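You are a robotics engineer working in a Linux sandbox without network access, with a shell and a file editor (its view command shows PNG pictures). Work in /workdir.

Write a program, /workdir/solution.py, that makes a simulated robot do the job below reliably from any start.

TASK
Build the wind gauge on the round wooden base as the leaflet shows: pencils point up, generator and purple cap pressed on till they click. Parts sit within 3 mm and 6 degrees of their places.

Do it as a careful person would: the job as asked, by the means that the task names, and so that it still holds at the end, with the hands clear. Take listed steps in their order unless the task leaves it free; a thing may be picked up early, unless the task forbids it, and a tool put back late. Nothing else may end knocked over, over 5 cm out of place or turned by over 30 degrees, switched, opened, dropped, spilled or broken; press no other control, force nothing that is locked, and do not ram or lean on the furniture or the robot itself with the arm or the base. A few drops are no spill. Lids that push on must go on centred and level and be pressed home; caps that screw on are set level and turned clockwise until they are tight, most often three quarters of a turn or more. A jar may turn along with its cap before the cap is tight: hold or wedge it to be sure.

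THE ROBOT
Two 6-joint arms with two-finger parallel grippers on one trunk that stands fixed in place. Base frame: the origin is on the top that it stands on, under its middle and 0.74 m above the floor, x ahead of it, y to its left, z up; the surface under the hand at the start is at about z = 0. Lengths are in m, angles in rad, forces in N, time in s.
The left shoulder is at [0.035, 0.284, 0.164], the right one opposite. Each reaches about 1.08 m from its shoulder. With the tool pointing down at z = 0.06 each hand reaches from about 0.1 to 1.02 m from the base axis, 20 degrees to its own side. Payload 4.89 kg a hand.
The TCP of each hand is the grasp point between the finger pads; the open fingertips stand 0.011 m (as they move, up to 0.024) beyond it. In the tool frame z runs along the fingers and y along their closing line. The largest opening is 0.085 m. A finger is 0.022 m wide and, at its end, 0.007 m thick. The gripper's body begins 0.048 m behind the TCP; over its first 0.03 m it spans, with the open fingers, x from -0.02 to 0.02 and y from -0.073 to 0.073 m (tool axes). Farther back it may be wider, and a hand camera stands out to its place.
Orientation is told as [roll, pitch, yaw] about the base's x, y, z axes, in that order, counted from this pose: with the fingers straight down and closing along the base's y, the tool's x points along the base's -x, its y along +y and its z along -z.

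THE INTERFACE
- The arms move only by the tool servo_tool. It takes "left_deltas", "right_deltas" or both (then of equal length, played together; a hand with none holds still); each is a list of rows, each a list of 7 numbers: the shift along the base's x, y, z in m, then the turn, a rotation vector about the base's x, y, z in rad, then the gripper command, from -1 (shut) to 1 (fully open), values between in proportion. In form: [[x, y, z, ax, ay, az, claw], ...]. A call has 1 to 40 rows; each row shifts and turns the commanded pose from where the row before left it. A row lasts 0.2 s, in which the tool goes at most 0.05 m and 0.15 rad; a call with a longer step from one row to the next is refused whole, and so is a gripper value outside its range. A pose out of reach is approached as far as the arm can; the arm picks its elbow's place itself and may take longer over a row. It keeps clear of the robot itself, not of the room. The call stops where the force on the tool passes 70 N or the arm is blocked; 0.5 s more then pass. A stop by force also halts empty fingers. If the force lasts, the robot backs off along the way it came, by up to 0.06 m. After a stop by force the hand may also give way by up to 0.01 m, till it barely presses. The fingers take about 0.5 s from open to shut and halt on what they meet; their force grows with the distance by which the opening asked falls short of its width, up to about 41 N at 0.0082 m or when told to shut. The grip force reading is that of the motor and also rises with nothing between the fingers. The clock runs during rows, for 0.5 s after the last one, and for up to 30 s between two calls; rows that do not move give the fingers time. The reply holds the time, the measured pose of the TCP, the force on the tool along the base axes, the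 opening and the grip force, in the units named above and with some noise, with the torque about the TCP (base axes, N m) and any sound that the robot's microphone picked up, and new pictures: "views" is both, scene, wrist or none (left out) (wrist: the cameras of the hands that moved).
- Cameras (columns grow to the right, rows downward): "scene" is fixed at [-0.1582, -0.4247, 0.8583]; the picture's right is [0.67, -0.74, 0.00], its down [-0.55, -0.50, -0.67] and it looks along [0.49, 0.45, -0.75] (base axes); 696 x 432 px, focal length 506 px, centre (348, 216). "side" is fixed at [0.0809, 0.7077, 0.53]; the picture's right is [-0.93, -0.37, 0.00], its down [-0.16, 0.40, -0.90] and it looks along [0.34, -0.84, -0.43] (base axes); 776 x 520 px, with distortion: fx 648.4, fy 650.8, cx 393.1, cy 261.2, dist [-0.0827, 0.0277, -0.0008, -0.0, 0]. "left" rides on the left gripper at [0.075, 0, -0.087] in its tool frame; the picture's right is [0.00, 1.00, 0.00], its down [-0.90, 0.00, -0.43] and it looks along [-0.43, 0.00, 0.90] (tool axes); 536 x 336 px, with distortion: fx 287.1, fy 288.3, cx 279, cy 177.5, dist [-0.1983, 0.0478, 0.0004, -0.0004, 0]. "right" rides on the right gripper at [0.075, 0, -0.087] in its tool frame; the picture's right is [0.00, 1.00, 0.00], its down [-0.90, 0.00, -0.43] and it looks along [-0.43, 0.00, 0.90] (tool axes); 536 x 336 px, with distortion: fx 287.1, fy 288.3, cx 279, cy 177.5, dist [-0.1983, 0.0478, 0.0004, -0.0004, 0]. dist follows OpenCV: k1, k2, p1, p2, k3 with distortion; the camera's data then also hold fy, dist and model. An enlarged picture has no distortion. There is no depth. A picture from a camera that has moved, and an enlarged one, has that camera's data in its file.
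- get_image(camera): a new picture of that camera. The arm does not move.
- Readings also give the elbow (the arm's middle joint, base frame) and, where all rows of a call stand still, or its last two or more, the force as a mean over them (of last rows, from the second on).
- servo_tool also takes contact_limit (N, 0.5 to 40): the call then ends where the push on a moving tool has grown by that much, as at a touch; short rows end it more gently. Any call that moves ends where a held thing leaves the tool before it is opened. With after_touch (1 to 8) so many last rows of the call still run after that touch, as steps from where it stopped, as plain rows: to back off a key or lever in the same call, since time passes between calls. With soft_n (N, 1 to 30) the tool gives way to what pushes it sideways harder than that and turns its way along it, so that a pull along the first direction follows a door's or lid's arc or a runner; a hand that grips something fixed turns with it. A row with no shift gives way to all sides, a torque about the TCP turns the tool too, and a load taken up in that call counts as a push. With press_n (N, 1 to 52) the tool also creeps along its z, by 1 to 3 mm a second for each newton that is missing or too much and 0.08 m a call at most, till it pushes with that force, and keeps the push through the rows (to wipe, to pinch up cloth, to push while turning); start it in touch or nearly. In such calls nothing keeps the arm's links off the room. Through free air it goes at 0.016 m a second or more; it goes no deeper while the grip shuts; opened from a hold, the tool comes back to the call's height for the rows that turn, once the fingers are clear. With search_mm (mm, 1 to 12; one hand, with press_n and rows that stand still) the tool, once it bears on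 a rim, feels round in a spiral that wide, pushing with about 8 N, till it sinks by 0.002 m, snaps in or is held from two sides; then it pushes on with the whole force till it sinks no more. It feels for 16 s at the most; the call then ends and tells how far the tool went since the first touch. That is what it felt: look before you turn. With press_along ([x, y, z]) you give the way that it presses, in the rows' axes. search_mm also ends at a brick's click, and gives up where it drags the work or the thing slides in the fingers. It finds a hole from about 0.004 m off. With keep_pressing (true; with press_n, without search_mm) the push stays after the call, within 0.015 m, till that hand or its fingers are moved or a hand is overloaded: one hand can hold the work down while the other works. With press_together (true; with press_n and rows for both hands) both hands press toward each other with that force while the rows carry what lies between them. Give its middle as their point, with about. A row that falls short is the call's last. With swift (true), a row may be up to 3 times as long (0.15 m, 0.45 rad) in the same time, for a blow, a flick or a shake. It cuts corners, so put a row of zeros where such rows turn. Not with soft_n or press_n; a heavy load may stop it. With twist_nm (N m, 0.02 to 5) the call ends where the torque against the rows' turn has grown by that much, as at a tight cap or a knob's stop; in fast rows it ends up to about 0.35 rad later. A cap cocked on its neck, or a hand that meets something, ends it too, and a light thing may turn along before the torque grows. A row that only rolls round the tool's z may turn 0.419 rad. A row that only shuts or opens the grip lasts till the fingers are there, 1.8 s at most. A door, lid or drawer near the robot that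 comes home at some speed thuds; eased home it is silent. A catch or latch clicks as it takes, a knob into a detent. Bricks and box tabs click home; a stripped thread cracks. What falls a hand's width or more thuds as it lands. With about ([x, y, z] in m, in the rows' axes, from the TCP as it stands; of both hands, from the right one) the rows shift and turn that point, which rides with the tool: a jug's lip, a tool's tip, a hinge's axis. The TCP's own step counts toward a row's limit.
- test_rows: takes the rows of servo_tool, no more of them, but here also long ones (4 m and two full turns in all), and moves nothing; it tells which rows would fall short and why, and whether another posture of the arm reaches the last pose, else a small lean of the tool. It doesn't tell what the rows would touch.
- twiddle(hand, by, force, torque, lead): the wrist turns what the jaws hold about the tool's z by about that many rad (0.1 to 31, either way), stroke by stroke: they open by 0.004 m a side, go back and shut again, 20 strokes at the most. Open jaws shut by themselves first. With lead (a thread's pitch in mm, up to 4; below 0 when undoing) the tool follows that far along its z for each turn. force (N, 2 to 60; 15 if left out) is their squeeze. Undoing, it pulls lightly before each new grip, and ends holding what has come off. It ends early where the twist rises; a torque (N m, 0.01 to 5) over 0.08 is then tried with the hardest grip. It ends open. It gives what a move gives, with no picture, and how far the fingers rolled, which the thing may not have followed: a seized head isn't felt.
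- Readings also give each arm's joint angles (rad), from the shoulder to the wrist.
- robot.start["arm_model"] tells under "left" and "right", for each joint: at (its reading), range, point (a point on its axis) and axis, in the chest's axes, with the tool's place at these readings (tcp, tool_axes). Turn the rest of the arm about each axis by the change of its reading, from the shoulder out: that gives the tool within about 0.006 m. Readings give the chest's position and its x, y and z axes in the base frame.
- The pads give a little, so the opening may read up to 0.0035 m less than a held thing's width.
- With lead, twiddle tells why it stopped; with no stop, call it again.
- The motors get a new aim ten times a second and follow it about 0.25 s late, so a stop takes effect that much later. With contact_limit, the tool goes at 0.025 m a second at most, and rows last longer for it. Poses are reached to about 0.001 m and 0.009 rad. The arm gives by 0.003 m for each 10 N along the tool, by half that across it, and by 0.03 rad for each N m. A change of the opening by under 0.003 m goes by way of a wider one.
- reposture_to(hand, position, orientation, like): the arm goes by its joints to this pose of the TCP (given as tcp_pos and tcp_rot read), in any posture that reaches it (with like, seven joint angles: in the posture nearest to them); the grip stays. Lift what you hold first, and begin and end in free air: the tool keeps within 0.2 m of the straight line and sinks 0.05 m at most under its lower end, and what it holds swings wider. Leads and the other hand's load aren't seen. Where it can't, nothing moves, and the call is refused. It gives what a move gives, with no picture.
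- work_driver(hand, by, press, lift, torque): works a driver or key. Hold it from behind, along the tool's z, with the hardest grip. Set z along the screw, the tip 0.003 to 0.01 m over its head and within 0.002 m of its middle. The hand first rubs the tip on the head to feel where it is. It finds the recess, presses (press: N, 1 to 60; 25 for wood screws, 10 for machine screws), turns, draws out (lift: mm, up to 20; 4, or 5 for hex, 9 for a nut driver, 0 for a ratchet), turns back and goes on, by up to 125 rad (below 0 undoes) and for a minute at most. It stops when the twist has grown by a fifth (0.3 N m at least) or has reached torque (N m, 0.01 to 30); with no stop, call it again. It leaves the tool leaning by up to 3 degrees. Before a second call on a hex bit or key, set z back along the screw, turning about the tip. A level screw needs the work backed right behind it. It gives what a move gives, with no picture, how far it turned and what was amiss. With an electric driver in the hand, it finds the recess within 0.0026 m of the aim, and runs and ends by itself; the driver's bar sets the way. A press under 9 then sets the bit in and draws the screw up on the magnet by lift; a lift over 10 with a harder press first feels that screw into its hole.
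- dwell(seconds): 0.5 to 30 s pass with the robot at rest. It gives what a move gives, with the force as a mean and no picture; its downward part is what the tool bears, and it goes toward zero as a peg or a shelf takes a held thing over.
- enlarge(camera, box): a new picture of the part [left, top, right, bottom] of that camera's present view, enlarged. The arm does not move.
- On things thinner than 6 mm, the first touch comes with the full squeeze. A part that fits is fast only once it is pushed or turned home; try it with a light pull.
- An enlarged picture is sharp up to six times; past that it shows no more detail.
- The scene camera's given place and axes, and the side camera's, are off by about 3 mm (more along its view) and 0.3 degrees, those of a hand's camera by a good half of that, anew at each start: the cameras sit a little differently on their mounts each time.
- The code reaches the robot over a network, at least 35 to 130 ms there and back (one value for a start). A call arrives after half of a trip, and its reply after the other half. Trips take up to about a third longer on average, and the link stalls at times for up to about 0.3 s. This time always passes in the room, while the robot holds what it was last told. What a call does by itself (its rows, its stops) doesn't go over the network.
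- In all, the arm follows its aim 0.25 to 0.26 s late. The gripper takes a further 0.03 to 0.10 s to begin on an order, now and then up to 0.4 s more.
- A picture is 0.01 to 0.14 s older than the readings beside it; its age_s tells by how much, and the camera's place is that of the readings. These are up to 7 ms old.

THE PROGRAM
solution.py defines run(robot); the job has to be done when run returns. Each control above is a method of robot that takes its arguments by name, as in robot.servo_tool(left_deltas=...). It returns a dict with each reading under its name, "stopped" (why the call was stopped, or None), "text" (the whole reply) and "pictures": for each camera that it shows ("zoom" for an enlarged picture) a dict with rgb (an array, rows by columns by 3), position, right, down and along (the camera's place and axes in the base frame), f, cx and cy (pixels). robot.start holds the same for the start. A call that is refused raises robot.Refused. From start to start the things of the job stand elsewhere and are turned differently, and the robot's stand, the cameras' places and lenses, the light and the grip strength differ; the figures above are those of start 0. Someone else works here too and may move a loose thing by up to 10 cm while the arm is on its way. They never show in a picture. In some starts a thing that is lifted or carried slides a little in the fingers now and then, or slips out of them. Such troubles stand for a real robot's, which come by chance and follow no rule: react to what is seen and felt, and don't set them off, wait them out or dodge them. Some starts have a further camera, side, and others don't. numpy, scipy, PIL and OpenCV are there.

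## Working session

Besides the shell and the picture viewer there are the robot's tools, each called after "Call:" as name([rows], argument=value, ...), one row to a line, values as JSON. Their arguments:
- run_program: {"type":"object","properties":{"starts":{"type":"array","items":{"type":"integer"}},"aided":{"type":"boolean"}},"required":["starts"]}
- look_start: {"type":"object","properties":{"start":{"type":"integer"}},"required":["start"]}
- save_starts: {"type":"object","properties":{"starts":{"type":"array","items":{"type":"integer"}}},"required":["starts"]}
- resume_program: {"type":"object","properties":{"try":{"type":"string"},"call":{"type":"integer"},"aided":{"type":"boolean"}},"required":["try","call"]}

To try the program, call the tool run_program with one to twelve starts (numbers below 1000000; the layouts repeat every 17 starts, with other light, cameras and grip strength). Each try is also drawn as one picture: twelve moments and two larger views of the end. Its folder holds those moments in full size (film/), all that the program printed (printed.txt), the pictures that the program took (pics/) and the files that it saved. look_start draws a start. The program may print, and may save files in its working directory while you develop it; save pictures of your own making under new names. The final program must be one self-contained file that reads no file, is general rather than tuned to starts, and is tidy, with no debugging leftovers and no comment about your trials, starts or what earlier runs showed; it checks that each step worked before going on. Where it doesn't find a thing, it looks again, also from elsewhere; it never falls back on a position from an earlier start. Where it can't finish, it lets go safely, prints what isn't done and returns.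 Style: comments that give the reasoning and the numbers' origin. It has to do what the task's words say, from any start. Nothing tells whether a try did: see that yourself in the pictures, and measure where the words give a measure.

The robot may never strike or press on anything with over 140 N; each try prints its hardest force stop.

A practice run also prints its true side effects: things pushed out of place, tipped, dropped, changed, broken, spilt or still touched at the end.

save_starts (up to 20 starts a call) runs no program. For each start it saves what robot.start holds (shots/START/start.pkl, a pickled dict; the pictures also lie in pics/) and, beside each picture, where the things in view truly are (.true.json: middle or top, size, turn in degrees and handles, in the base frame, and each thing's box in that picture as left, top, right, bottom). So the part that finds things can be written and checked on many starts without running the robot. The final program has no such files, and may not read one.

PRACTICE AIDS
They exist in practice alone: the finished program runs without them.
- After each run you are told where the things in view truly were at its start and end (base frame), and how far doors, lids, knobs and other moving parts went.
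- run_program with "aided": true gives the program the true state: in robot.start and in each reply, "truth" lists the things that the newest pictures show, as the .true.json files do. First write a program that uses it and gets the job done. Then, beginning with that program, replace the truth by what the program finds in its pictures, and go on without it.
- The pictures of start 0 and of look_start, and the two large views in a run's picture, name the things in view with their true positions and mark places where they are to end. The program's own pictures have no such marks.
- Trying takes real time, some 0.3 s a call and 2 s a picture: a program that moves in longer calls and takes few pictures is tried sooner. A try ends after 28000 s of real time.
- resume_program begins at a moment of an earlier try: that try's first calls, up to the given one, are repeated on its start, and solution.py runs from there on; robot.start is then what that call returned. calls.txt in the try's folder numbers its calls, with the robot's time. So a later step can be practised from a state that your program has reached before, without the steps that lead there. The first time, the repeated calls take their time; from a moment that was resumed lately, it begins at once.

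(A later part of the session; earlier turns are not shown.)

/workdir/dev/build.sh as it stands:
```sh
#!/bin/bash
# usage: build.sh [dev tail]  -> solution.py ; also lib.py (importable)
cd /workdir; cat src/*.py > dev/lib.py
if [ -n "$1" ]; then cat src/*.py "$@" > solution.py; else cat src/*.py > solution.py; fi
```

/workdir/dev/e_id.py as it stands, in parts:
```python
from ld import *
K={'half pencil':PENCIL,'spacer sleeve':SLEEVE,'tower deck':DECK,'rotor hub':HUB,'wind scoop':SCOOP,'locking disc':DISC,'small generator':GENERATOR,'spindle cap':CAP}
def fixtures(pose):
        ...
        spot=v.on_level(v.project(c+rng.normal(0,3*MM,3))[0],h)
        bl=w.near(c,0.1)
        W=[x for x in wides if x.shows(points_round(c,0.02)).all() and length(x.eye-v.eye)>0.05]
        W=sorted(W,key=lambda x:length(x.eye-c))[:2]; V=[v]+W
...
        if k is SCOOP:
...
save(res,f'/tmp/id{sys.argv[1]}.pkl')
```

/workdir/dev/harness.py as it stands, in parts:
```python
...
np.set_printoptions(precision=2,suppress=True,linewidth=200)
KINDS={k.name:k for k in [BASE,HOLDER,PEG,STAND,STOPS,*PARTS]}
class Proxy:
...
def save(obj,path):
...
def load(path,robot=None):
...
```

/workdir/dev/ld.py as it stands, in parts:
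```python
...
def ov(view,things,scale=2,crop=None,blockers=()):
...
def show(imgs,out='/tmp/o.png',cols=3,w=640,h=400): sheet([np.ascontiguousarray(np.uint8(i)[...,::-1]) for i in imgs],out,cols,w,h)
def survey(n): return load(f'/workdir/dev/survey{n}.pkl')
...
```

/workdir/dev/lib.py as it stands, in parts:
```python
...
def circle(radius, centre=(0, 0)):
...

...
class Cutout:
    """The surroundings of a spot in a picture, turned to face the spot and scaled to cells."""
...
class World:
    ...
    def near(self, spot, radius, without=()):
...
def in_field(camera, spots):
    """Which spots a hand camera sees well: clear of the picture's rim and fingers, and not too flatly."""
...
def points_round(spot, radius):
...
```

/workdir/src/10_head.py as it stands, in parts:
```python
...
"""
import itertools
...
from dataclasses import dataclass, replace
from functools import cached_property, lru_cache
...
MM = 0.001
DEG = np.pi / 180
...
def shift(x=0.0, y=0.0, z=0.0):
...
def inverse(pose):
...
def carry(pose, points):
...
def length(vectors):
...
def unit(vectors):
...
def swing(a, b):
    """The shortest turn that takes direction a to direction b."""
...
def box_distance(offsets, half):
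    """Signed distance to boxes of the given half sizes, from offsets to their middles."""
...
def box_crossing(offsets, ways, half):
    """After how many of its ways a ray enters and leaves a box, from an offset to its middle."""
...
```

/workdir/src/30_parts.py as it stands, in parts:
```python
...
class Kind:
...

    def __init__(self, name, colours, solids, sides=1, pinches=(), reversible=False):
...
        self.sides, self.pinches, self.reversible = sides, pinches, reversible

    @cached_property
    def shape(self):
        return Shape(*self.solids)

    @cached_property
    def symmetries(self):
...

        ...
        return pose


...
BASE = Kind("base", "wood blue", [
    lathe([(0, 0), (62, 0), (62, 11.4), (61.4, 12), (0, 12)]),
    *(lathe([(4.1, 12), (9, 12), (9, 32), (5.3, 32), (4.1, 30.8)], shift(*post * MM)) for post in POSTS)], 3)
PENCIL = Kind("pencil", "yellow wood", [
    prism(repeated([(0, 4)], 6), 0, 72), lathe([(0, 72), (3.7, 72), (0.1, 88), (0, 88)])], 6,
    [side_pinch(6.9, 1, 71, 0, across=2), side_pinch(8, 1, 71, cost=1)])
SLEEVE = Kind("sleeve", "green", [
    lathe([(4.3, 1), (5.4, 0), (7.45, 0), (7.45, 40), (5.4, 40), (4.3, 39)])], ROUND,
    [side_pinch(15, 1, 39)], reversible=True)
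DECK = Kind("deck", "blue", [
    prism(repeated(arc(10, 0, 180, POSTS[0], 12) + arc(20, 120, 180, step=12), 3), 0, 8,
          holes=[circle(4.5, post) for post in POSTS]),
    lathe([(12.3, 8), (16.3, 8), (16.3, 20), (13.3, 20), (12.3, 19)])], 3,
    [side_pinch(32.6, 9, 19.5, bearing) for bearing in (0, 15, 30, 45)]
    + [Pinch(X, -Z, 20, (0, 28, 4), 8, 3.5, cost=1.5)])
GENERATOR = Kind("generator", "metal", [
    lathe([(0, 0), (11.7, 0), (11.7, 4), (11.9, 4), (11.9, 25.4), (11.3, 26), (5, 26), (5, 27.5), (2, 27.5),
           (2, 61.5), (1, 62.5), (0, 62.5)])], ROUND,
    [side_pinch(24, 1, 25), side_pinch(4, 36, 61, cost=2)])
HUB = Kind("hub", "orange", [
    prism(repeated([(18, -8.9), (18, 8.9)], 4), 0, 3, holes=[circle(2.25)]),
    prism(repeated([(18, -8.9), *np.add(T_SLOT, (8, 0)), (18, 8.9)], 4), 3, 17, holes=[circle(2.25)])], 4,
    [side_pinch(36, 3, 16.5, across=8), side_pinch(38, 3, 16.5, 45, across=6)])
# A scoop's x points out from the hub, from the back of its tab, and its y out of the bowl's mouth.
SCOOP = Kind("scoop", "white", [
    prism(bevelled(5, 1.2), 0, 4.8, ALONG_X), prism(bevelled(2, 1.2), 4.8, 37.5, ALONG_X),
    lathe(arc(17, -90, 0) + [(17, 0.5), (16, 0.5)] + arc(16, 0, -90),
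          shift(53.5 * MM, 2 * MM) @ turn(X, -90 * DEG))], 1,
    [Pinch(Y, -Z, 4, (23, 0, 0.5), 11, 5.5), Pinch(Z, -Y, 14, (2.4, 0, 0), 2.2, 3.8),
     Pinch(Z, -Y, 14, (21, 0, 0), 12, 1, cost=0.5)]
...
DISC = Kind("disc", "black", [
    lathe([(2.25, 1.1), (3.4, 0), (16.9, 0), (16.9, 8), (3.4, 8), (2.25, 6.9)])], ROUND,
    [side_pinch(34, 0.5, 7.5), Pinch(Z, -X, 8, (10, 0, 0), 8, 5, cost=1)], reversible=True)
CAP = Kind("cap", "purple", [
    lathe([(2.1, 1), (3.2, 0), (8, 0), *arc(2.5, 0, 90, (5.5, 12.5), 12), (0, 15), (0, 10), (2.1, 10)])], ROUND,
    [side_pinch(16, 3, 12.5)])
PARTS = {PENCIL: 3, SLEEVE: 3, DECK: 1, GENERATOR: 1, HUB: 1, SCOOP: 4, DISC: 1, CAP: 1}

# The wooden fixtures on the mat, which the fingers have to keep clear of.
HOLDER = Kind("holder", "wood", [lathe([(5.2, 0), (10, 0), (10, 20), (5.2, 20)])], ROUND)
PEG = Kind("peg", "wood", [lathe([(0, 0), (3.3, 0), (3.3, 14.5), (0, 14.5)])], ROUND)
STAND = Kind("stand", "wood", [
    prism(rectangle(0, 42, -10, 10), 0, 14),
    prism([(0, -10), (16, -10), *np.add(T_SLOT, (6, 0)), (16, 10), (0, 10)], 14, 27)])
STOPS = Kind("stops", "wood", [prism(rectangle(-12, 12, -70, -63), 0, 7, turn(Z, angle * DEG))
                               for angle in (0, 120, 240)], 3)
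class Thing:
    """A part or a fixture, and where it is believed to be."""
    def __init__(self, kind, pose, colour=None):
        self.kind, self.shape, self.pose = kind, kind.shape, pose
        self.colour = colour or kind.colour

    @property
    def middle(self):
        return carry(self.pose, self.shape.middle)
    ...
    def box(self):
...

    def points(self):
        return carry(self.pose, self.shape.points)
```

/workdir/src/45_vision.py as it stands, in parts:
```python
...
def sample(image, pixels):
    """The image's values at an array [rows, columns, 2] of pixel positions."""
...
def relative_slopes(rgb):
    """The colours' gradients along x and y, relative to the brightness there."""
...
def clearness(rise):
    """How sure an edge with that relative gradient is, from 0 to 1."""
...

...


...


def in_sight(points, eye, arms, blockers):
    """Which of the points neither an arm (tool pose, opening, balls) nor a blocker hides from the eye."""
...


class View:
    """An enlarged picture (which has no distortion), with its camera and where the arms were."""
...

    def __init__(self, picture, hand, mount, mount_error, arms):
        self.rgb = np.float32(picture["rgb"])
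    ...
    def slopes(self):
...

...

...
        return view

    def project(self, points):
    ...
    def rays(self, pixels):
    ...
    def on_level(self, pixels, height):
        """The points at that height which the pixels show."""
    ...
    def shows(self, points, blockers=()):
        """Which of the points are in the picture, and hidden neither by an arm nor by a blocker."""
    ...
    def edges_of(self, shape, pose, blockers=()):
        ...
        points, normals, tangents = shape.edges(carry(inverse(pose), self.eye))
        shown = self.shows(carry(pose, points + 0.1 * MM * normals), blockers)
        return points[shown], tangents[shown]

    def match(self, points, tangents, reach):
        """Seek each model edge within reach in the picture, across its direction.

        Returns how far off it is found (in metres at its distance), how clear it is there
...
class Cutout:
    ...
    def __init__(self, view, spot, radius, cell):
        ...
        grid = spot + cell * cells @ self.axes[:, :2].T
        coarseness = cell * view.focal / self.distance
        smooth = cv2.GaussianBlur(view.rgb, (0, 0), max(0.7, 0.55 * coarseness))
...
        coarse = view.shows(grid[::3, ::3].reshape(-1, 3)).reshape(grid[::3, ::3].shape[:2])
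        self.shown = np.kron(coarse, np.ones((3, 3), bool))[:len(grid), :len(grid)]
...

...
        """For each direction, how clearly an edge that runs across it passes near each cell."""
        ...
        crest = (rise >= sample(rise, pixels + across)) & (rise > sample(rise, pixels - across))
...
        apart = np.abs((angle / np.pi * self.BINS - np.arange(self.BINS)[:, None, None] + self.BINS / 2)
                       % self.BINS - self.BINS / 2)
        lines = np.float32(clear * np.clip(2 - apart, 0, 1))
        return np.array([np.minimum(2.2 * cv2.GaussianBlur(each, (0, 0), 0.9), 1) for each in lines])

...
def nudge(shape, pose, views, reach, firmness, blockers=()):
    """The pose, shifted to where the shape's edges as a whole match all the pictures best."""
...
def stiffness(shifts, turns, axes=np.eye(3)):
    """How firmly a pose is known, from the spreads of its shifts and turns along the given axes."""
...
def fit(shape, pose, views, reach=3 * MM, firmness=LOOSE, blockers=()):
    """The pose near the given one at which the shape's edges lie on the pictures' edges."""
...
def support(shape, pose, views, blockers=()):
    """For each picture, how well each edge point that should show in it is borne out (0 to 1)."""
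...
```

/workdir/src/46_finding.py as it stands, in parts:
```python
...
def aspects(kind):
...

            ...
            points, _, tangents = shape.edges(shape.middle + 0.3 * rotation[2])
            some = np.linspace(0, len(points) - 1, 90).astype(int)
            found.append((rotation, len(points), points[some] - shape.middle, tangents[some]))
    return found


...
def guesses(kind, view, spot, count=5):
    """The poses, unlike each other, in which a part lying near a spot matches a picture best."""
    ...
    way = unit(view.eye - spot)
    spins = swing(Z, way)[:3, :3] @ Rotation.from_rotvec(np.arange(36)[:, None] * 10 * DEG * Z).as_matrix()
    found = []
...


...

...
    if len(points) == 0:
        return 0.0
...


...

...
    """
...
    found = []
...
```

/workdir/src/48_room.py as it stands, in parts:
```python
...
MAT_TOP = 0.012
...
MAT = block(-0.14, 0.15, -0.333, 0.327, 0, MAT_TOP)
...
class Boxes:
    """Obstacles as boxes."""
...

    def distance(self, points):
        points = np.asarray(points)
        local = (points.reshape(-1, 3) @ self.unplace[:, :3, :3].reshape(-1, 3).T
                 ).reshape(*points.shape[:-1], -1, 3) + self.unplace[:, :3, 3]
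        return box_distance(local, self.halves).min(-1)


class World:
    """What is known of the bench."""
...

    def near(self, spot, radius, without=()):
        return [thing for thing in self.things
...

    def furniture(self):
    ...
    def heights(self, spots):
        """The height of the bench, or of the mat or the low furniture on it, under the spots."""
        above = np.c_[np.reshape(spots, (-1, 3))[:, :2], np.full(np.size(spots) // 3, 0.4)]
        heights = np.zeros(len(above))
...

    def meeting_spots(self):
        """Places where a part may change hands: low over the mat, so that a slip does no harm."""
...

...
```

```bash
cd /workdir && python - <<'EOF'
p='src/45_vision.py'; s=open(p).read()
s=s.replace('''def in_sight(points''','''# Hue (degrees), saturation and brightness, least and most: what the parts show under warm and
# cold, dim and glaring light, with some room to spare.
TINTS = {"red": ((-15, 0.5, 0.1), (10, 1, 1)), "orange": ((11, 0.56, 0.1), (33, 1, 1)),
         "yellow": ((28, 0.56, 0.1), (55, 1, 1)), "green": ((105, 0.3, 0.1), (165, 1, 1)),
         "blue": ((205, 0.36, 0.1), (235, 1, 1)), "purple": ((258, 0.24, 0.1), (320, 1, 1)),
         "white": ((-20, 0, 0.28), (340, 0.3, 1)), "metal": ((-20, 0, 0.12), (340, 0.3, 1)),
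         "black": ((-20, 0, 0), (340, 0.35, 0.36)), "wood": ((22, 0.2, 0.15), (55, 0.6, 1))}


def grown(mask, pixels):
    size = 2 * int(np.ceil(pixels)) + 1
    return cv2.dilate(np.uint8(mask), cv2.getStructuringElement(cv2.MORPH_ELLIPSE, (size, size))) > 0


def in_sight(points''')
s=s.replace('''    """An enlarged picture (which has no distortion), with its camera and where the arms were."""

''','''    """An enlarged picture (which has no distortion), with its camera and where the arms were."""
    interest = np.ones((1, 1), np.float32)  # how much the edges count at each pixel

''')
s=s.replace('''        return relative_slopes(cv2.GaussianBlur(self.rgb, (0, 0), 1.0))
''','''        return [slope * self.interest[..., None] for slope in relative_slopes(cv2.GaussianBlur(self.rgb, (0, 0), 1.0))]

    def tinted(self, colour):
        hsv = cv2.cvtColor(cv2.GaussianBlur(self.rgb, (0, 0), 0.8) / 256, cv2.COLOR_RGB2HSV)
        hsv[..., 0] = (hsv[..., 0] + 20) % 360 - 20
        return cv2.inRange(hsv, *TINTS[colour]) > 0

    def only(self, *colours):
        """The same picture, in which only the edges at things of these colours count."""
        view = copy(self)
        vars(view).pop("slopes", None)
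        view.interest = np.float32(grown(np.any([self.tinted(each) for each in colours], 0), 1 + self.focal / 250))
        return view
''')
s=s.replace('''        self.rgb = sample(smooth, view.project(grid)[0])
''','''        pixels = view.project(grid)[0]
        self.rgb = sample(smooth, pixels)
''')
s=s.replace('''        self.maps = self.edge_maps(cells + self.count) * self.shown

    def edge_maps(self, pixels):''','''        self.maps = self.edge_maps(cells + self.count, self.shown * sample(view.interest, pixels))

    def edge_maps(self, pixels, interest):''')
s=s.replace("clear = clearness(rise) * crest\n","clear = clearness(rise) * crest * interest\n")
open(p,'w').write(s)
p='src/10_head.py'; s=open(p).read()
s=s.replace("import itertools\n","import itertools\nfrom copy import copy\n")
open(p,'w').write(s)
p='src/46_finding.py'; s=open(p).read()
s+='''def tint_share(thing, view, blockers):
    """The share of a thing's faces, as far as they show, that has the thing's colour."""
    shape, eye = thing.shape, carry(inverse(thing.pose), view.eye)
    facing = np.sum(unit(eye - shape.points) * shape.normals, 1) > 0.35
    points = carry(thing.pose, (shape.points + 0.3 * MM * shape.normals)[facing][::4])
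    points = points[view.shows(points, [thing, *blockers])]
    if len(points) == 0:
        return 0.0
    return sample(np.float32(view.tinted(thing.colour)), view.project(points)[0][None]).mean()


def recognise(kind, colour, views, spot, blockers, likely=()):
    """A part near a spot in the pose that explains the pictures best; and the evidence for it.

    The first picture is searched, and the likely poses are tried too. The evidence is the
    length of the edges that are borne out, less a share of all that should show.
    """
    views = [view.only(colour, *kind.trimmings) for view in views]
    found = []
    for pose in [*likely, *guesses(kind, views[0], spot)]:
        # One picture hardly tells the distance: take it that the part lies on the ground...
        pose = fit(kind.shape, pose, views[:1], 5 * MM, stiffness((0.01, 0.01, 0.001), 0.15), blockers)
        if len(views) > 1:  # ...unless the others show it further along the line of sight
            sight = swing(Z, views[0].eye - pose[:3, 3])[:3, :3]
            pose = nudge(kind.shape, pose, views, 24 * MM, stiffness((MM, MM, 0.01), 1, sight), blockers)
            pose = fit(kind.shape, pose, views, 4 * MM, stiffness(0.005, 0.2), blockers)
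        borne = np.concatenate(support(kind.shape, pose, views, blockers))
        found.append((np.sum(borne - 0.35), Thing(kind, pose, colour)))
    return max(found, key=lambda entry: entry[0])


'''
open(p,'w').write(s)
p='src/30_parts.py'; s=open(p).read()
s=s.replace('''    """A sort of thing: its shape, its colours, how often it repeats round z and how it is held."""

    def __init__(self, name, colours, solids, sides=1, pinches=(), reversible=False):
        self.name, self.colours, self.solids = name, colours.split(), solids
''','''    """A sort of thing: its colour, its shape, how often it repeats round z and how it is held."""

    def __init__(self, name, colours, solids, sides=1, pinches=(), reversible=False):
        self.name, self.solids = name, solids
        self.colour, *self.trimmings = colours.split()
''')
s=s.replace('Kind("pencil", "yellow",','Kind("pencil", "yellow wood",').replace('Kind("scoop", "white red",','Kind("scoop", "white",').replace("colour or kind.colours[0]","colour or kind.colour")
open(p,'w').write(s)
p='dev/e_id.py'; s=open(p).read()
a=s.index("        G=guesses(k,v,spot)")
s=s[:a]+'''        bl=w.near(c,0.1)
        W=[x for x in wides if x.shows(points_round(c,0.02)).all() and length(x.eye-v.eye)>0.05]
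        W=sorted(W,key=lambda x:length(x.eye-c))[:2]; V=[v]+W
        col=k.colour
        if k is SCOOP:
            px=v.project(c)[0].astype(int); col='red' if v.tinted('red')[max(px[1]-15,0):px[1]+15,max(px[0]-15,0):px[0]+15].mean()>0.2 else 'white'
        ev,th=recognise(k,col,V,spot,bl,[x.pose for x in w.near(c,0.02) if x.kind is HOLDER and k is PENCIL])
        S=support(k.shape,th.pose,[x.only(col,*k.trimmings) for x in V],bl)
        e=((th.middle if k is not DECK else carry(th.pose,(0,0,0.01)))-c)*1000
        print(n,k.name,col,len(V),'err',e,'sup',np.array([s.mean() for s in S]),'tint%.2f'%tint_share(th,v,bl),'ev%.0f'%ev,'t%.1f'%(time.time()-t0),'BAD' if length(e)>4 else '')
        res.append((n,k,V,th.pose,length(e),c))
save(res,f'/tmp/id{sys.argv[1]}.pkl')
'''
open(p,'w').write(s)
EOF
dev/build.sh; (dev/py dev/e_id.py 1 2 4 5 6 7 > /tmp/a.txt 2>&1 &  dev/py dev/e_id.py 8 10 11 12 14 15 16 > /tmp/b.txt 2>&1; wait); cat /tmp/a.txt /tmp/b.txt | grep -c .; cat /tmp/a.txt /tmp/b.txt | grep BAD; tail -16 /tmp/a.txt
```

```text
195
1 deck blue 3 err [-9.07  0.07  0.13] sup [0.86 0.82 0.61] tint0.97 ev1142 t3.7 BAD
2 deck blue 3 err [6.42 6.35 2.2 ] sup [0.84 0.84 0.85] tint0.93 ev1473 t3.3 BAD
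4 deck blue 3 err [ 3.82 -8.45  0.1 ] sup [0.38 0.76 0.77] tint0.94 ev815 t3.3 BAD
5 scoop white 2 err [-19.16   7.2   17.32] sup [0.55 0.45] tint0.76 ev101 t1.9 BAD
5 deck blue 2 err [-8.67  0.   -0.52] sup [0.86 0.81] tint0.98 ev938 t2.5 BAD
5 scoop white 3 err [-4.33 -0.65 -3.02] sup [0.57 0.44 0.34] tint0.96 ev154 t2.3 BAD
6 deck blue 3 err [-8.44 -0.06 -0.7 ] sup [0.74 0.62 0.61] tint0.98 ev786 t2.9 BAD
6 generator metal 3 err [ 0.57 -1.87 -4.65] sup [0.34 0.69 0.66] tint0.99 ev236 t1.6 BAD
7 deck blue 3 err [-5.89 -6.53 -0.29] sup [0.92 0.86 0.7 ] tint0.99 ev1303 t3.2 BAD
8 scoop white 3 err [ 1.87 -0.58  7.51] sup [0.62 0.52 0.61] tint0.86 ev268 t2.8 BAD
8 deck blue 3 err [-9.09  0.21  0.04] sup [0.87 0.78 0.7 ] tint0.99 ev1087 t3.7 BAD
10 deck blue 2 err [-9.24  0.21 -0.43] sup [0.86 0.81] tint0.96 ev931 t3.0 BAD
11 deck blue 3 err [-8.98 -0.25  0.41] sup [0.82 0.76 0.74] tint0.78 ev1147 t3.0 BAD
12 pencil yellow 2 err [ 8.93  1.99 -0.22] sup [0.6  0.11] tint0.33 ev49 t1.7 BAD
12 deck blue 3 err [-8.42  0.38  0.33] sup [0.86 0.81 0.75] tint0.91 ev1243 t3.2 BAD
14 deck blue 3 err [-8.58  0.04  0.28] sup [0.75 0.76 0.71] tint0.70 ev1010 t3.5 BAD
15 scoop red 1 err [-0.31  4.18 -2.81] sup [0.62] tint0.64 ev136 t0.9 BAD
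15 scoop white 1 err [-2.92 -1.22 15.19] sup [0.72] tint1.00 ev148 t0.7 BAD
15 deck blue 3 err [-8.3   0.17  1.16] sup [0.83 0.72 0.6 ] tint0.97 ev1004 t3.4 BAD
15 pencil yellow 2 err [ -2.59  -0.29 -15.02] sup [0.49 0.61] tint0.00 ev13 t1.7 BAD
16 generator metal 3 err [22.45  1.63 -1.4 ] sup [0.44 0.32 0.33] tint1.00 ev10 t1.6 BAD
16 deck blue 3 err [-1.24  8.72  1.55] sup [0.85 0.79 0.82] tint0.98 ev1374 t2.8 BAD
6 generator metal 3 err [ 0.57 -1.87 -4.65] sup [0.34 0.69 0.66] tint0.99 ev236 t1.6 BAD
7 scoop red 3 err [ 0.23  0.37 -0.02] sup [0.79 0.7  0.66] tint0.93 ev576 t2.2 
7 disc black 3 err [0.01 0.26 0.12] sup [0.9  0.75 0.8 ] tint1.00 ev307 t1.0 
7 pencil yellow 2 err [ 1.23 -0.12 -2.23] sup [0.84 0.55] tint0.79 ev217 t1.8 
7 pencil yellow 3 err [-0.79  0.39  0.57] sup [0.78 0.59 0.62] tint0.73 ev254 t2.4 
7 sleeve green 2 err [0.01 0.38 0.28] sup [0.94 0.71] tint0.90 ev207 t0.8 
7 hub orange 2 err [-0.03  0.49  0.14] sup [0.86 0.56] tint0.99 ev423 t1.0 
7 scoop white 3 err [-0.24  0.44 -0.35] sup [0.69 0.69 0.58] tint1.00 ev413 t2.1 
7 scoop white 3 err [-0.71  1.31  0.28] sup [0.64 0.52 0.64] tint0.98 ev391 t2.4 
7 cap purple 3 err [-0.22  0.53 -0.35] sup [0.9  0.65 0.61] tint0.99 ev96 t0.8 
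7 sleeve green 3 err [-0.21  0.4   0.77] sup [0.95 0.79 0.73] tint0.96 ev309 t1.2 
7 pencil yellow 3 err [-0.15  0.7   0.14] sup [0.57 0.62 0.59] tint0.85 ev197 t2.9 
7 deck blue 3 err [-5.89 -6.53 -0.29] sup [0.92 0.86 0.7 ] tint0.99 ev1303 t3.2 BAD
7 generator metal 3 err [-0.36  0.67  0.49] sup [0.64 0.64 0.56] tint0.96 ev289 t1.6 
7 sleeve green 3 err [0.01 0.28 0.67] sup [0.92 0.73 0.68] tint0.92 ev282 t1.0 
7 scoop white 3 err [ 0.34  0.43 -0.4 ] sup [0.8  0.69 0.67] tint1.00 ev549 t2.4 
```

```bash
cd /workdir && sed -i 's/e=((th.middle if k is not DECK else carry(th.pose,(0,0,0.01)))-c)\*1000/e=min([(carry(p,k.shape.middle)-c)*1000 for p in th.pose@k.symmetries],key=length)/; s/res.append((n,k,V,th.pose,length(e),c))/res.append((n,k,V,th.pose,length(e),c,col,spot,bl))/' dev/e_id.py && (dev/py dev/e_id.py 5 6 > /tmp/a.txt 2>&1 &  dev/py dev/e_id.py 8 15 16 > /tmp/b.txt 2>&1; wait); cat > dev/e_v3.py <<'EOF'
from ld import *
res=load('/tmp/id5.pkl')+load('/tmp/id8.pkl')
bad=[r for r in res if r[4]>4 and r[1] is not PENCIL]
ims=[]
for n,k,V,p,e,c,col,spot,bl in bad[:7]:
    v=V[0].only(col); G=guesses(k,v,spot)
    ims+=[ov(v,[(k.shape,g)]) for g in G[:3]]+[ov(v,[(k.shape,p)])]
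    r=length(k.shape.half); reach=max(0.6*r,12*MM); cut=Cutout(v,spot,1.15*r+reach,reach/14); ims.append(cv2.resize(np.dstack([cut.maps.max(0)*255]*3),None,fx=4,fy=4))
show(ims,cols=5,w=400,h=250)
print([(r[0],r[1].name,round(r[4])) for r in bad[:10]])
EOF
dev/py dev/e_v3.py
```

```text
[(5, 'scoop', 24), (6, 'generator', 5), (8, 'scoop', 8), (15, 'scoop', 22), (16, 'generator', 23)]
```

View /tmp/o.png

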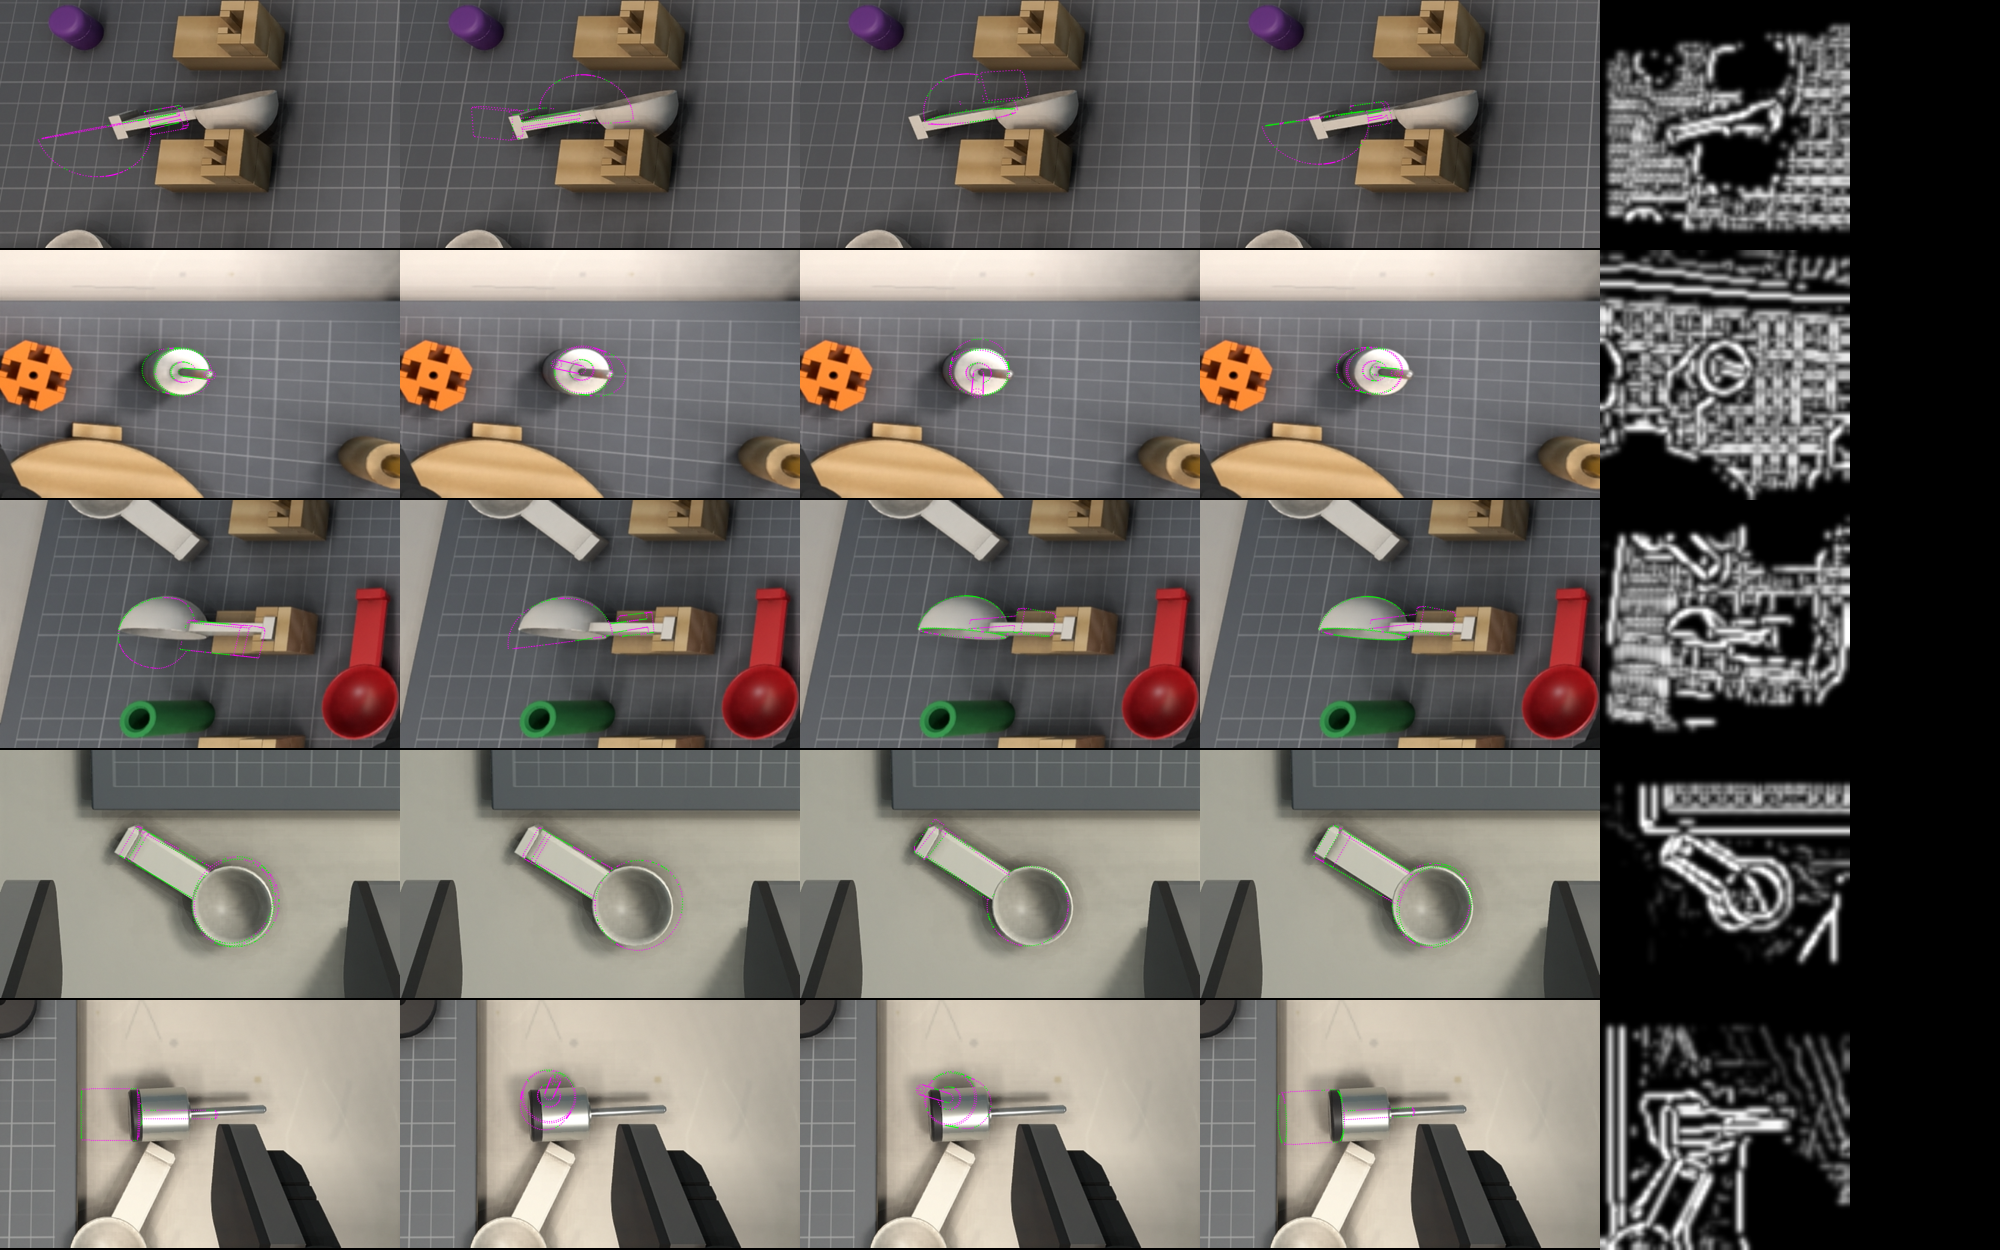

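```bash
cd /workdir && python - <<'EOF'
p='src/45_vision.py'; s=open(p).read()
s=s.replace('''def in_sight(points''','''def distinct(spots, along, cell):
    """One of each bunch of edge points that a picture can't tell apart, by place and direction."""
    directions = np.round(np.arctan2(along[:, 1], along[:, 0]) * 3 / np.pi) % 3
    return np.sort(np.unique(np.c_[np.round(spots / cell), directions] @ (1 << 22, 4, 1), return_index=True)[1])


def in_sight(points''')
s=s.replace('''        shown = self.shows(carry(pose, points + 0.1 * MM * normals), blockers)
        return points[shown], tangents[shown]
''','''        shown = self.shows(carry(pose, points + 0.1 * MM * normals), blockers)
        points, tangents = points[shown], tangents[shown]
        pixels, ahead = (self.project(carry(pose, each))[0] for each in (points, points + MM * tangents))
        kept = distinct(pixels, ahead - pixels, 3)
        return points[kept], tangents[kept]
''')
s=s.replace('''        coarseness = cell * view.focal / self.distance
        smooth = cv2.GaussianBlur(view.rgb, (0, 0), max(0.7, 0.55 * coarseness))
''','''        scale = view.focal / self.distance
        plain = view.without_lines(scale) if cell > 0.7 * MM else view.rgb
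        smooth = cv2.GaussianBlur(plain, (0, 0), max(0.7, 0.55 * cell * scale))
''')
s=s.replace('''    def tinted(self, colour):''','''    def without_lines(self, scale):
        """The picture without the mat's grid, whose lines are 0.6 mm wide; scale is in pixels a metre."""
        return cv2.morphologyEx(self.rgb, cv2.MORPH_OPEN, np.ones((2 * int(0.6 * MM * scale) + 3,) * 2))

    def tinted(self, colour):''')
s=s.replace("np.minimum(2.2 * cv2.GaussianBlur(each, (0, 0), 0.9), 1)","np.minimum(2.7 * cv2.GaussianBlur(each, (0, 0), 1.1), 1)")
open(p,'w').write(s)
p='src/46_finding.py'; s=open(p).read()
s=s.replace('''            some = np.linspace(0, len(points) - 1, 90).astype(int)
            found.append((rotation, len(points), points[some] - shape.middle, tangents[some]))
''','''            kept = distinct(points @ rotation[:2].T, tangents @ rotation[:2].T, 3 * MM)
            some = kept[np.linspace(0, len(kept) - 1, 90).astype(int)]
            found.append((rotation, len(kept), points[some] - shape.middle, tangents[some]))
''')
s=s.replace("np.arange(36)[:, None] * 10 * DEG * Z","np.arange(48)[:, None] * 7.5 * DEG * Z")
open(p,'w').write(s)
EOF
dev/build.sh; (dev/py dev/e_id.py 1 2 4 5 6 7 > /tmp/a.txt 2>&1 &  dev/py dev/e_id.py 8 10 11 12 14 15 16 > /tmp/b.txt 2>&1; wait); cat /tmp/a.txt /tmp/b.txt | grep -c .; cat /tmp/a.txt /tmp/b.txt | grep BAD; tail -16 /tmp/b.txt
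```

```text
195
5 scoop white 2 err [-10.69   8.15  18.5 ] sup [0.65 0.29] tint0.93 ev59 t1.7 BAD
8 deck blue 3 err [ -0.17   0.13 -11.72] sup [0.84 0.86 0.76] tint0.93 ev339 t3.4 BAD
10 pencil yellow 3 err [-3.57  3.29  2.49] sup [0.52 0.21 0.63] tint0.59 ev46 t2.4 BAD
12 pencil yellow 2 err [-1.8  -0.12 -5.6 ] sup [0.77 0.11] tint0.31 ev20 t1.5 BAD
15 scoop white 3 err [-6.05  2.65  4.07] sup [0.56 0.52 0.47] tint0.99 ev84 t2.2 BAD
15 scoop white 1 err [-3.48  0.34  9.91] sup [0.65] tint1.00 ev128 t0.8 BAD
15 disc black 3 err [-0.24 -0.54  0.61] sup [0.88 0.56 0.5 ] tint1.00 ev131 t1.0 
16 scoop white 3 err [0.34 0.   0.33] sup [0.79 0.77 0.65] tint1.00 ev214 t2.3 
16 disc black 3 err [0.16 0.28 0.98] sup [0.9  0.75 0.6 ] tint1.00 ev141 t1.0 
16 generator metal 3 err [-0.86  0.95  0.32] sup [0.69 0.56 0.61] tint1.00 ev89 t1.5 
16 cap purple 3 err [-0.08  0.   -0.55] sup [0.82 0.71 0.54] tint0.96 ev42 t0.7 
16 pencil yellow 2 err [-0.52 -0.47 -0.75] sup [0.72 0.43] tint0.84 ev67 t1.9 
16 sleeve green 3 err [-1.04 -0.31  0.11] sup [0.94 0.83 0.71] tint0.97 ev150 t1.2 
16 pencil yellow 3 err [-1.61 -0.54  0.2 ] sup [0.86 0.46 0.58] tint0.68 ev140 t2.5 
16 pencil yellow 3 err [ 2.09 -1.01 -3.01] sup [0.85 0.27 0.51] tint0.76 ev126 t2.6 
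16 deck blue 3 err [-0.94 -0.27  1.45] sup [0.84 0.75 0.77] tint0.99 ev578 t3.6 
16 sleeve green 3 err [-0.03 -0.23 -0.04] sup [0.92 0.51 0.51] tint0.96 ev109 t1.1 
16 hub orange 2 err [ 0.28  0.27 -0.7 ] sup [0.77 0.4 ] tint0.97 ev231 t1.2 
16 scoop red 3 err [-0.11 -1.72 -0.84] sup [0.68 0.7  0.6 ] tint0.99 ev188 t2.7 
16 scoop white 3 err [-0.17  0.09 -1.38] sup [0.79 0.6  0.54] tint1.00 ev222 t2.5 
16 sleeve green 3 err [-0.57  0.12 -0.3 ] sup [0.9  0.7  0.58] tint0.94 ev124 t1.1 
16 scoop white 3 err [-0.84  0.72  0.29] sup [0.81 0.56 0.72] tint0.93 ev247 t2.5 
```

```bash
cd /workdir && python - <<'EOF'
p='src/30_parts.py'; s=open(p).read()
s=s.replace('''PARTS = {PENCIL: 3, SLEEVE: 3, DECK: 1, GENERATOR: 1, HUB: 1, SCOOP: 4, DISC: 1, CAP: 1}
''','''KIT = {"yellow": (PENCIL, 3), "green": (SLEEVE, 3), "blue": (DECK, 1), "metal": (GENERATOR, 1),
       "orange": (HUB, 1), "red": (SCOOP, 1), "white": (SCOOP, 3), "black": (DISC, 1), "purple": (CAP, 1)}
''')
s=s.replace('''        self.colour = colour or kind.colour
''','''        self.colour = colour or kind.colour
        self.loose = False
        self.views = []  # the pictures that a loose part's pose rests on
''')
s=s.replace('''    def points(self):
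        return carry(self.pose, self.shape.points)
''','''    def points(self):
        return carry(self.pose, self.shape.points)

    def normals(self):
        return self.shape.normals @ self.pose[:3, :3].T
''')
open(p,'w').write(s)

p='src/48_room.py'; s=open(p).read()
s=s.replace('''    def distance(self, points):
        points = np.asarray(points)
        local = (points.reshape(-1, 3) @ self.unplace[:, :3, :3].reshape(-1, 3).T
                 ).reshape(*points.shape[:-1], -1, 3) + self.unplace[:, :3, 3]
        return box_distance(local, self.halves).min(-1)
''','''    def offsets(self, points):
        """The points as seen from each box."""
        return (np.reshape(points, (-1, 3)) @ self.unplace[:, :3, :3].reshape(-1, 3).T
                ).reshape(*np.shape(points)[:-1], len(self.halves), 3) + self.unplace[:, :3, 3]

    def distance(self, points):
        return box_distance(self.offsets(points), self.halves).min(-1)

    def free_share(self, starts, ends):
        """What share of each straight way lies before the first box."""
        offsets = self.offsets(starts)
        enter, leave = box_crossing(offsets, self.offsets(ends) - offsets, self.halves)
        return np.where(enter < leave, enter, 1).min(-1, initial=1)
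''')
a=s.index("        above = np.c_[np.reshape"); b=s.index("    def meeting_spots")
s=s[:a]+'''        ground = np.reshape(spots, (-1, 3)) * (1, 1, 0)
        boxes = Boxes(self.furniture() + [(shift(*self.foot) @ MAT[0], MAT[1])])
        return 0.4 * (1 - boxes.free_share(ground + 0.4 * Z, ground))

    def floor(self, spots):
        """The height of the mat or the bench alone under the spots."""
        return MAT_TOP * (self.off_mat(spots) < 0)

    def off_mat(self, spots):
        return box_distance((spots - self.foot - MAT[0][:3, 3])[..., :2], MAT[1][:2])

'''+s[b:]
s=s.replace('''    def near(self, spot''','''    def furnish(self, base):
        """Enter the tower's base and the fixtures, which are fixed on the mat round it."""
        self.foot = base.pose[:3, 3] * (1, 1, 0)
        places = [(kind, x, y) for kind, y in ((HOLDER, 0.115), (PEG, 0.17)) for x in (-0.065, -0.01, 0.045)]
        places += [(STAND, -0.008, -0.112 - 0.058 * i) for i in range(4)]
        self.things = [base, Thing(STOPS, base.pose)] + [
            Thing(kind, shift(*self.foot) @ shift(x, y, MAT_TOP)) for kind, x, y in places]

    def loose(self, colour=None):
        return [thing for thing in self.things if thing.loose and colour in (None, thing.colour)]

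    def shortage(self, colour):
        """How many of the kit's parts of a colour are not accounted for."""
        return KIT[colour][1] - sum(thing.colour == colour for thing in self.things)

    def near(self, spot''')
open(p,'w').write(s)

p='src/46_finding.py'; s=open(p).read()
a=s.index('def tint_share')
s=s[:a]+'''def faces_shown(thing, view, blockers):
    """The pixels of the faces that a thing turns to a camera, and the share of them that shows."""
    points = thing.points() + 0.3 * MM * thing.normals()
    points = points[np.sum(unit(view.eye - points) * thing.normals(), 1) > 0.35][::4]
    points = points[in_sight(points, view.eye, (), [thing])]
    shown = view.shows(points, blockers)
    return view.project(points[shown])[0], shown.mean()


def likeness(thing, view, blockers):
    """How well a picture bears out a thing's edges and its colour; NaN if too little of it shows."""
    pixels, share = faces_shown(thing, view, blockers)
    borne = support(thing.shape, thing.pose, [view.only(thing.colour, *thing.kind.trimmings)], blockers)[0]
    if share < 0.5 or len(borne) < 8:
        return np.nan
    return borne.mean() * min(sample(np.float32(view.tinted(thing.colour)), pixels[None]).mean() / 0.6, 1)


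def recognise(kind, colour, views, spot, world, without=(), likely=()):
    """A part near a spot in the pose that explains the pictures best; and the evidence for it.

    The sharp pictures are searched, and the likely poses are tried too. The evidence counts the
    edge points that are borne out, less a share of all that should show.
    """
    views = [view.only(colour, *kind.trimmings) for view in views]
    blockers, found = world.near(spot, 0.1, without), []
    starts = [(pose, views[0]) for pose in likely]
    for view in views[:1] + [view for view in views[1:2] if view.focal > 500]:
        ground = view.on_level(view.project(spot)[0], world.floor(spot))
        starts += [(pose, view) for pose in guesses(kind, view, ground)]
    for pose, view in starts:
        # One picture hardly tells the distance: take it that the part lies on the ground...
        pose = fit(kind.shape, pose, [view], 5 * MM, stiffness((0.01, 0.01, 0.001), 0.15), blockers)
        if len(views) > 1:  # ...unless the others show it further along the line of sight
            sight = swing(Z, view.eye - pose[:3, 3])[:3, :3]
            pose = nudge(kind.shape, pose, views, 24 * MM, stiffness((MM, MM, 0.01), 1, sight), blockers)
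            pose = fit(kind.shape, pose, views, 4 * MM, stiffness(0.005, 0.2), blockers)
        thing = Thing(kind, pose, colour)
        sunk = np.max(world.floor(thing.points()) - thing.points()[:, 2])
        borne = np.concatenate(support(kind.shape, pose, views, blockers))
        found.append((np.sum(borne - 0.35) * (0.5 if sunk > 4 * MM and world.floor(spot) == 0 or sunk > 13 * MM else 1), thing))
    return max(found, key=lambda entry: entry[0])


def strays(view, world):
    """What a wide picture shows beyond the known things, as (spot, the colours it may have)."""
    rows, columns = view.rgb.shape[:2]
    pixels = np.moveaxis(np.mgrid[1:rows + 2:3, 1:columns + 2:3][::-1], 0, -1)
    ground, scale = view.on_level(pixels, MAT_TOP), view.focal / view.eye[2]

    def fine(mask):
        return np.kron(mask, np.ones((3, 3), bool))[:rows, :columns]

    def covered(things):
        mask = np.zeros((rows + 2, columns + 2), bool)
        for thing in things:
            spots, depths = view.project(thing.points())
            x, y = np.clip(spots[depths > 0.02] + 1.5, 0, (columns + 1, rows + 1)).astype(int).T
            mask[y, x] = True
        return grown(mask[1:-1, 1:-1], 2 + 3 * MM * scale)

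    free = np.all(np.abs(ground - world.foot) < (0.34, 0.48, 1), -1) & (view.rays(pixels)[..., 2] < -0.4)
    free[free] = view.shows(ground[free]) & (Boxes(world.furniture()).free_share(ground[free], view.eye) == 1)
    free = ~grown(~fine(free), 4)
    masks = {(colour,): view.tinted(colour) & free & ~covered(
        thing for thing in world.things if colour in (thing.colour, *thing.kind.trimmings) or
        (thing.colour, colour) in (("wood", "yellow"), ("wood", "orange"), ("yellow", "orange"), ("orange", "yellow")))
        for colour in KIT if colour not in GREYS}
    # The grey parts show by their edges, away from those of the mat.
    rise = length(np.concatenate(relative_slopes(cv2.GaussianBlur(view.without_lines(scale), (0, 0), 1)), -1))
    rims = [np.abs(world.off_mat(view.on_level(pixels, level))) < 4 * MM for level in (0, MAT_TOP / 2, MAT_TOP)]
    masks[GREYS] = (clearness(rise) > 0.55) & free & ~covered(world.things) & ~grown(
        fine(np.any(rims, 0)) | np.any(list(masks.values()), 0), 3)
    found = []
    for colours, mask in masks.items():
        count, labels = cv2.connectedComponents(np.uint8(grown(mask, 3 * MM * scale)))
        for label in range(1, count):
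            blob = np.argwhere(mask & (labels == label))[:, ::-1]
            if len(blob) > (8 * MM * scale) ** 2:
                found.append((len(blob), view.on_level((blob.min(0) + blob.max(0)) / 2, MAT_TOP + 8 * MM), colours))
    return [entry[1:] for entry in sorted(found, key=lambda entry: (entry[2] == GREYS, -entry[0]))]


'''
open(p,'w').write(s)
p='src/45_vision.py'; s=open(p).read()
s=s.replace('''

def grown(''','''GREYS = ("white", "metal", "black")


def grown(''')
open(p,'w').write(s)
EOF
sed -i 's/KINDS={k.name:k for k in \[BASE,HOLDER,PEG,STAND,STOPS,\*PARTS\]}/KINDS={k.name:k for k in [BASE,HOLDER,PEG,STAND,STOPS,*[v[0] for v in KIT.values()]]}/' dev/harness.py
cat > dev/e_st.py <<'EOF'
from ld import *
K={'half pencil':PENCIL,'spacer sleeve':SLEEVE,'tower deck':DECK,'rotor hub':HUB,'wind scoop':SCOOP,'locking disc':DISC,'small generator':GENERATOR,'spindle cap':CAP}
ims=[]
for n in map(int,sys.argv[1:]):
    out,truth,pose,err=survey(n); w=World(); w.furnish(Thing(BASE,pose))
    T=np.array([t['centre'] for t in truth if t['name'] in K]); names=[t['name'] for t in truth if t['name'] in K]; hit=np.zeros(len(T),int); false=0
    for t,v in out:
        if t!='wide': continue
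        t0=time.time(); S=strays(v,w); img=np.uint8(v.rgb).copy()
        for spot,cols in S:
            px=v.project(spot)[0]; d=length(v.project(T)[0]-px)*length(T-v.eye)/v.focal; ok=d.min()<0.022; inf=in_field(v.camera,spot[None])[0]
            if inf:
                if ok: hit[np.argmin(d)]+=1
                else: false+=1
            cv2.circle(img,tuple(px.astype(int)),9,(0,255,0) if ok else (255,0,0),2 if inf else 1); cv2.putText(img,cols[0][:2],tuple(px.astype(int)+8),0,0.5,(255,255,0),1)
        ims.append(img)
    print(n,'false',false,'missed',[names[i] for i in np.flatnonzero(hit==0)],hit,'t%.1f'%(time.time()-t0))
show(ims[:12],cols=4,w=536,h=332)
EOF
dev/build.sh; dev/py dev/e_st.py 15 1 2 4 5 6 7 8 10 11 12 14 16
```

```text
15 false 47 missed ['locking disc', 'small generator'] [1 2 1 3 1 1 4 3 3 1 2 2 0 0 2] t0.1
1 false 36 missed ['half pencil', 'wind scoop', 'wind scoop', 'small generator'] [2 2 2 2 0 5 3 3 1 0 1 0 1 0 3] t0.1
2 false 62 missed ['half pencil', 'locking disc'] [1 2 0 2 1 2 4 1 3 1 1 1 0 1 2] t0.1
4 false 48 missed ['wind scoop', 'wind scoop', 'wind scoop', 'locking disc', 'small generator'] [3 4 2 1 1 2 3 2 3 0 0 0 0 0 4] t0.1
5 false 29 missed ['wind scoop', 'wind scoop'] [2 3 2 2 1 1 4 3 3 1 0 0 2 1 4] t0.1
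6 false 48 missed ['wind scoop', 'wind scoop', 'locking disc', 'small generator'] [1 1 1 2 1 5 4 3 2 0 1 0 0 0 3] t0.2
7 false 34 missed ['wind scoop', 'wind scoop', 'small generator'] [2 2 2 2 2 1 1 1 2 0 0 2 2 0 2] t0.1
8 false 55 missed ['half pencil', 'wind scoop', 'wind scoop', 'small generator'] [0 7 1 2 1 3 4 3 2 1 0 0 1 0 1] t0.2
10 false 38 missed ['half pencil', 'wind scoop', 'wind scoop', 'locking disc'] [1 3 2 4 0 1 3 1 3 0 2 0 0 1 3] t0.1
11 false 63 missed ['half pencil', 'wind scoop', 'wind scoop'] [1 1 1 2 0 5 1 8 4 2 0 0 1 1 2] t0.1
12 false 47 missed ['half pencil', 'wind scoop', 'small generator'] [2 2 2 1 0 3 4 6 1 0 1 1 1 0 2] t0.1
14 false 44 missed ['half pencil', 'half pencil', 'half pencil', 'wind scoop', 'small generator'] [0 2 0 3 0 2 2 3 5 0 1 1 1 0 3] t0.1
16 false 34 missed ['half pencil', 'wind scoop', 'wind scoop', 'wind scoop'] [0 1 1 4 2 2 4 2 3 0 0 0 2 1 3] t0.1
```

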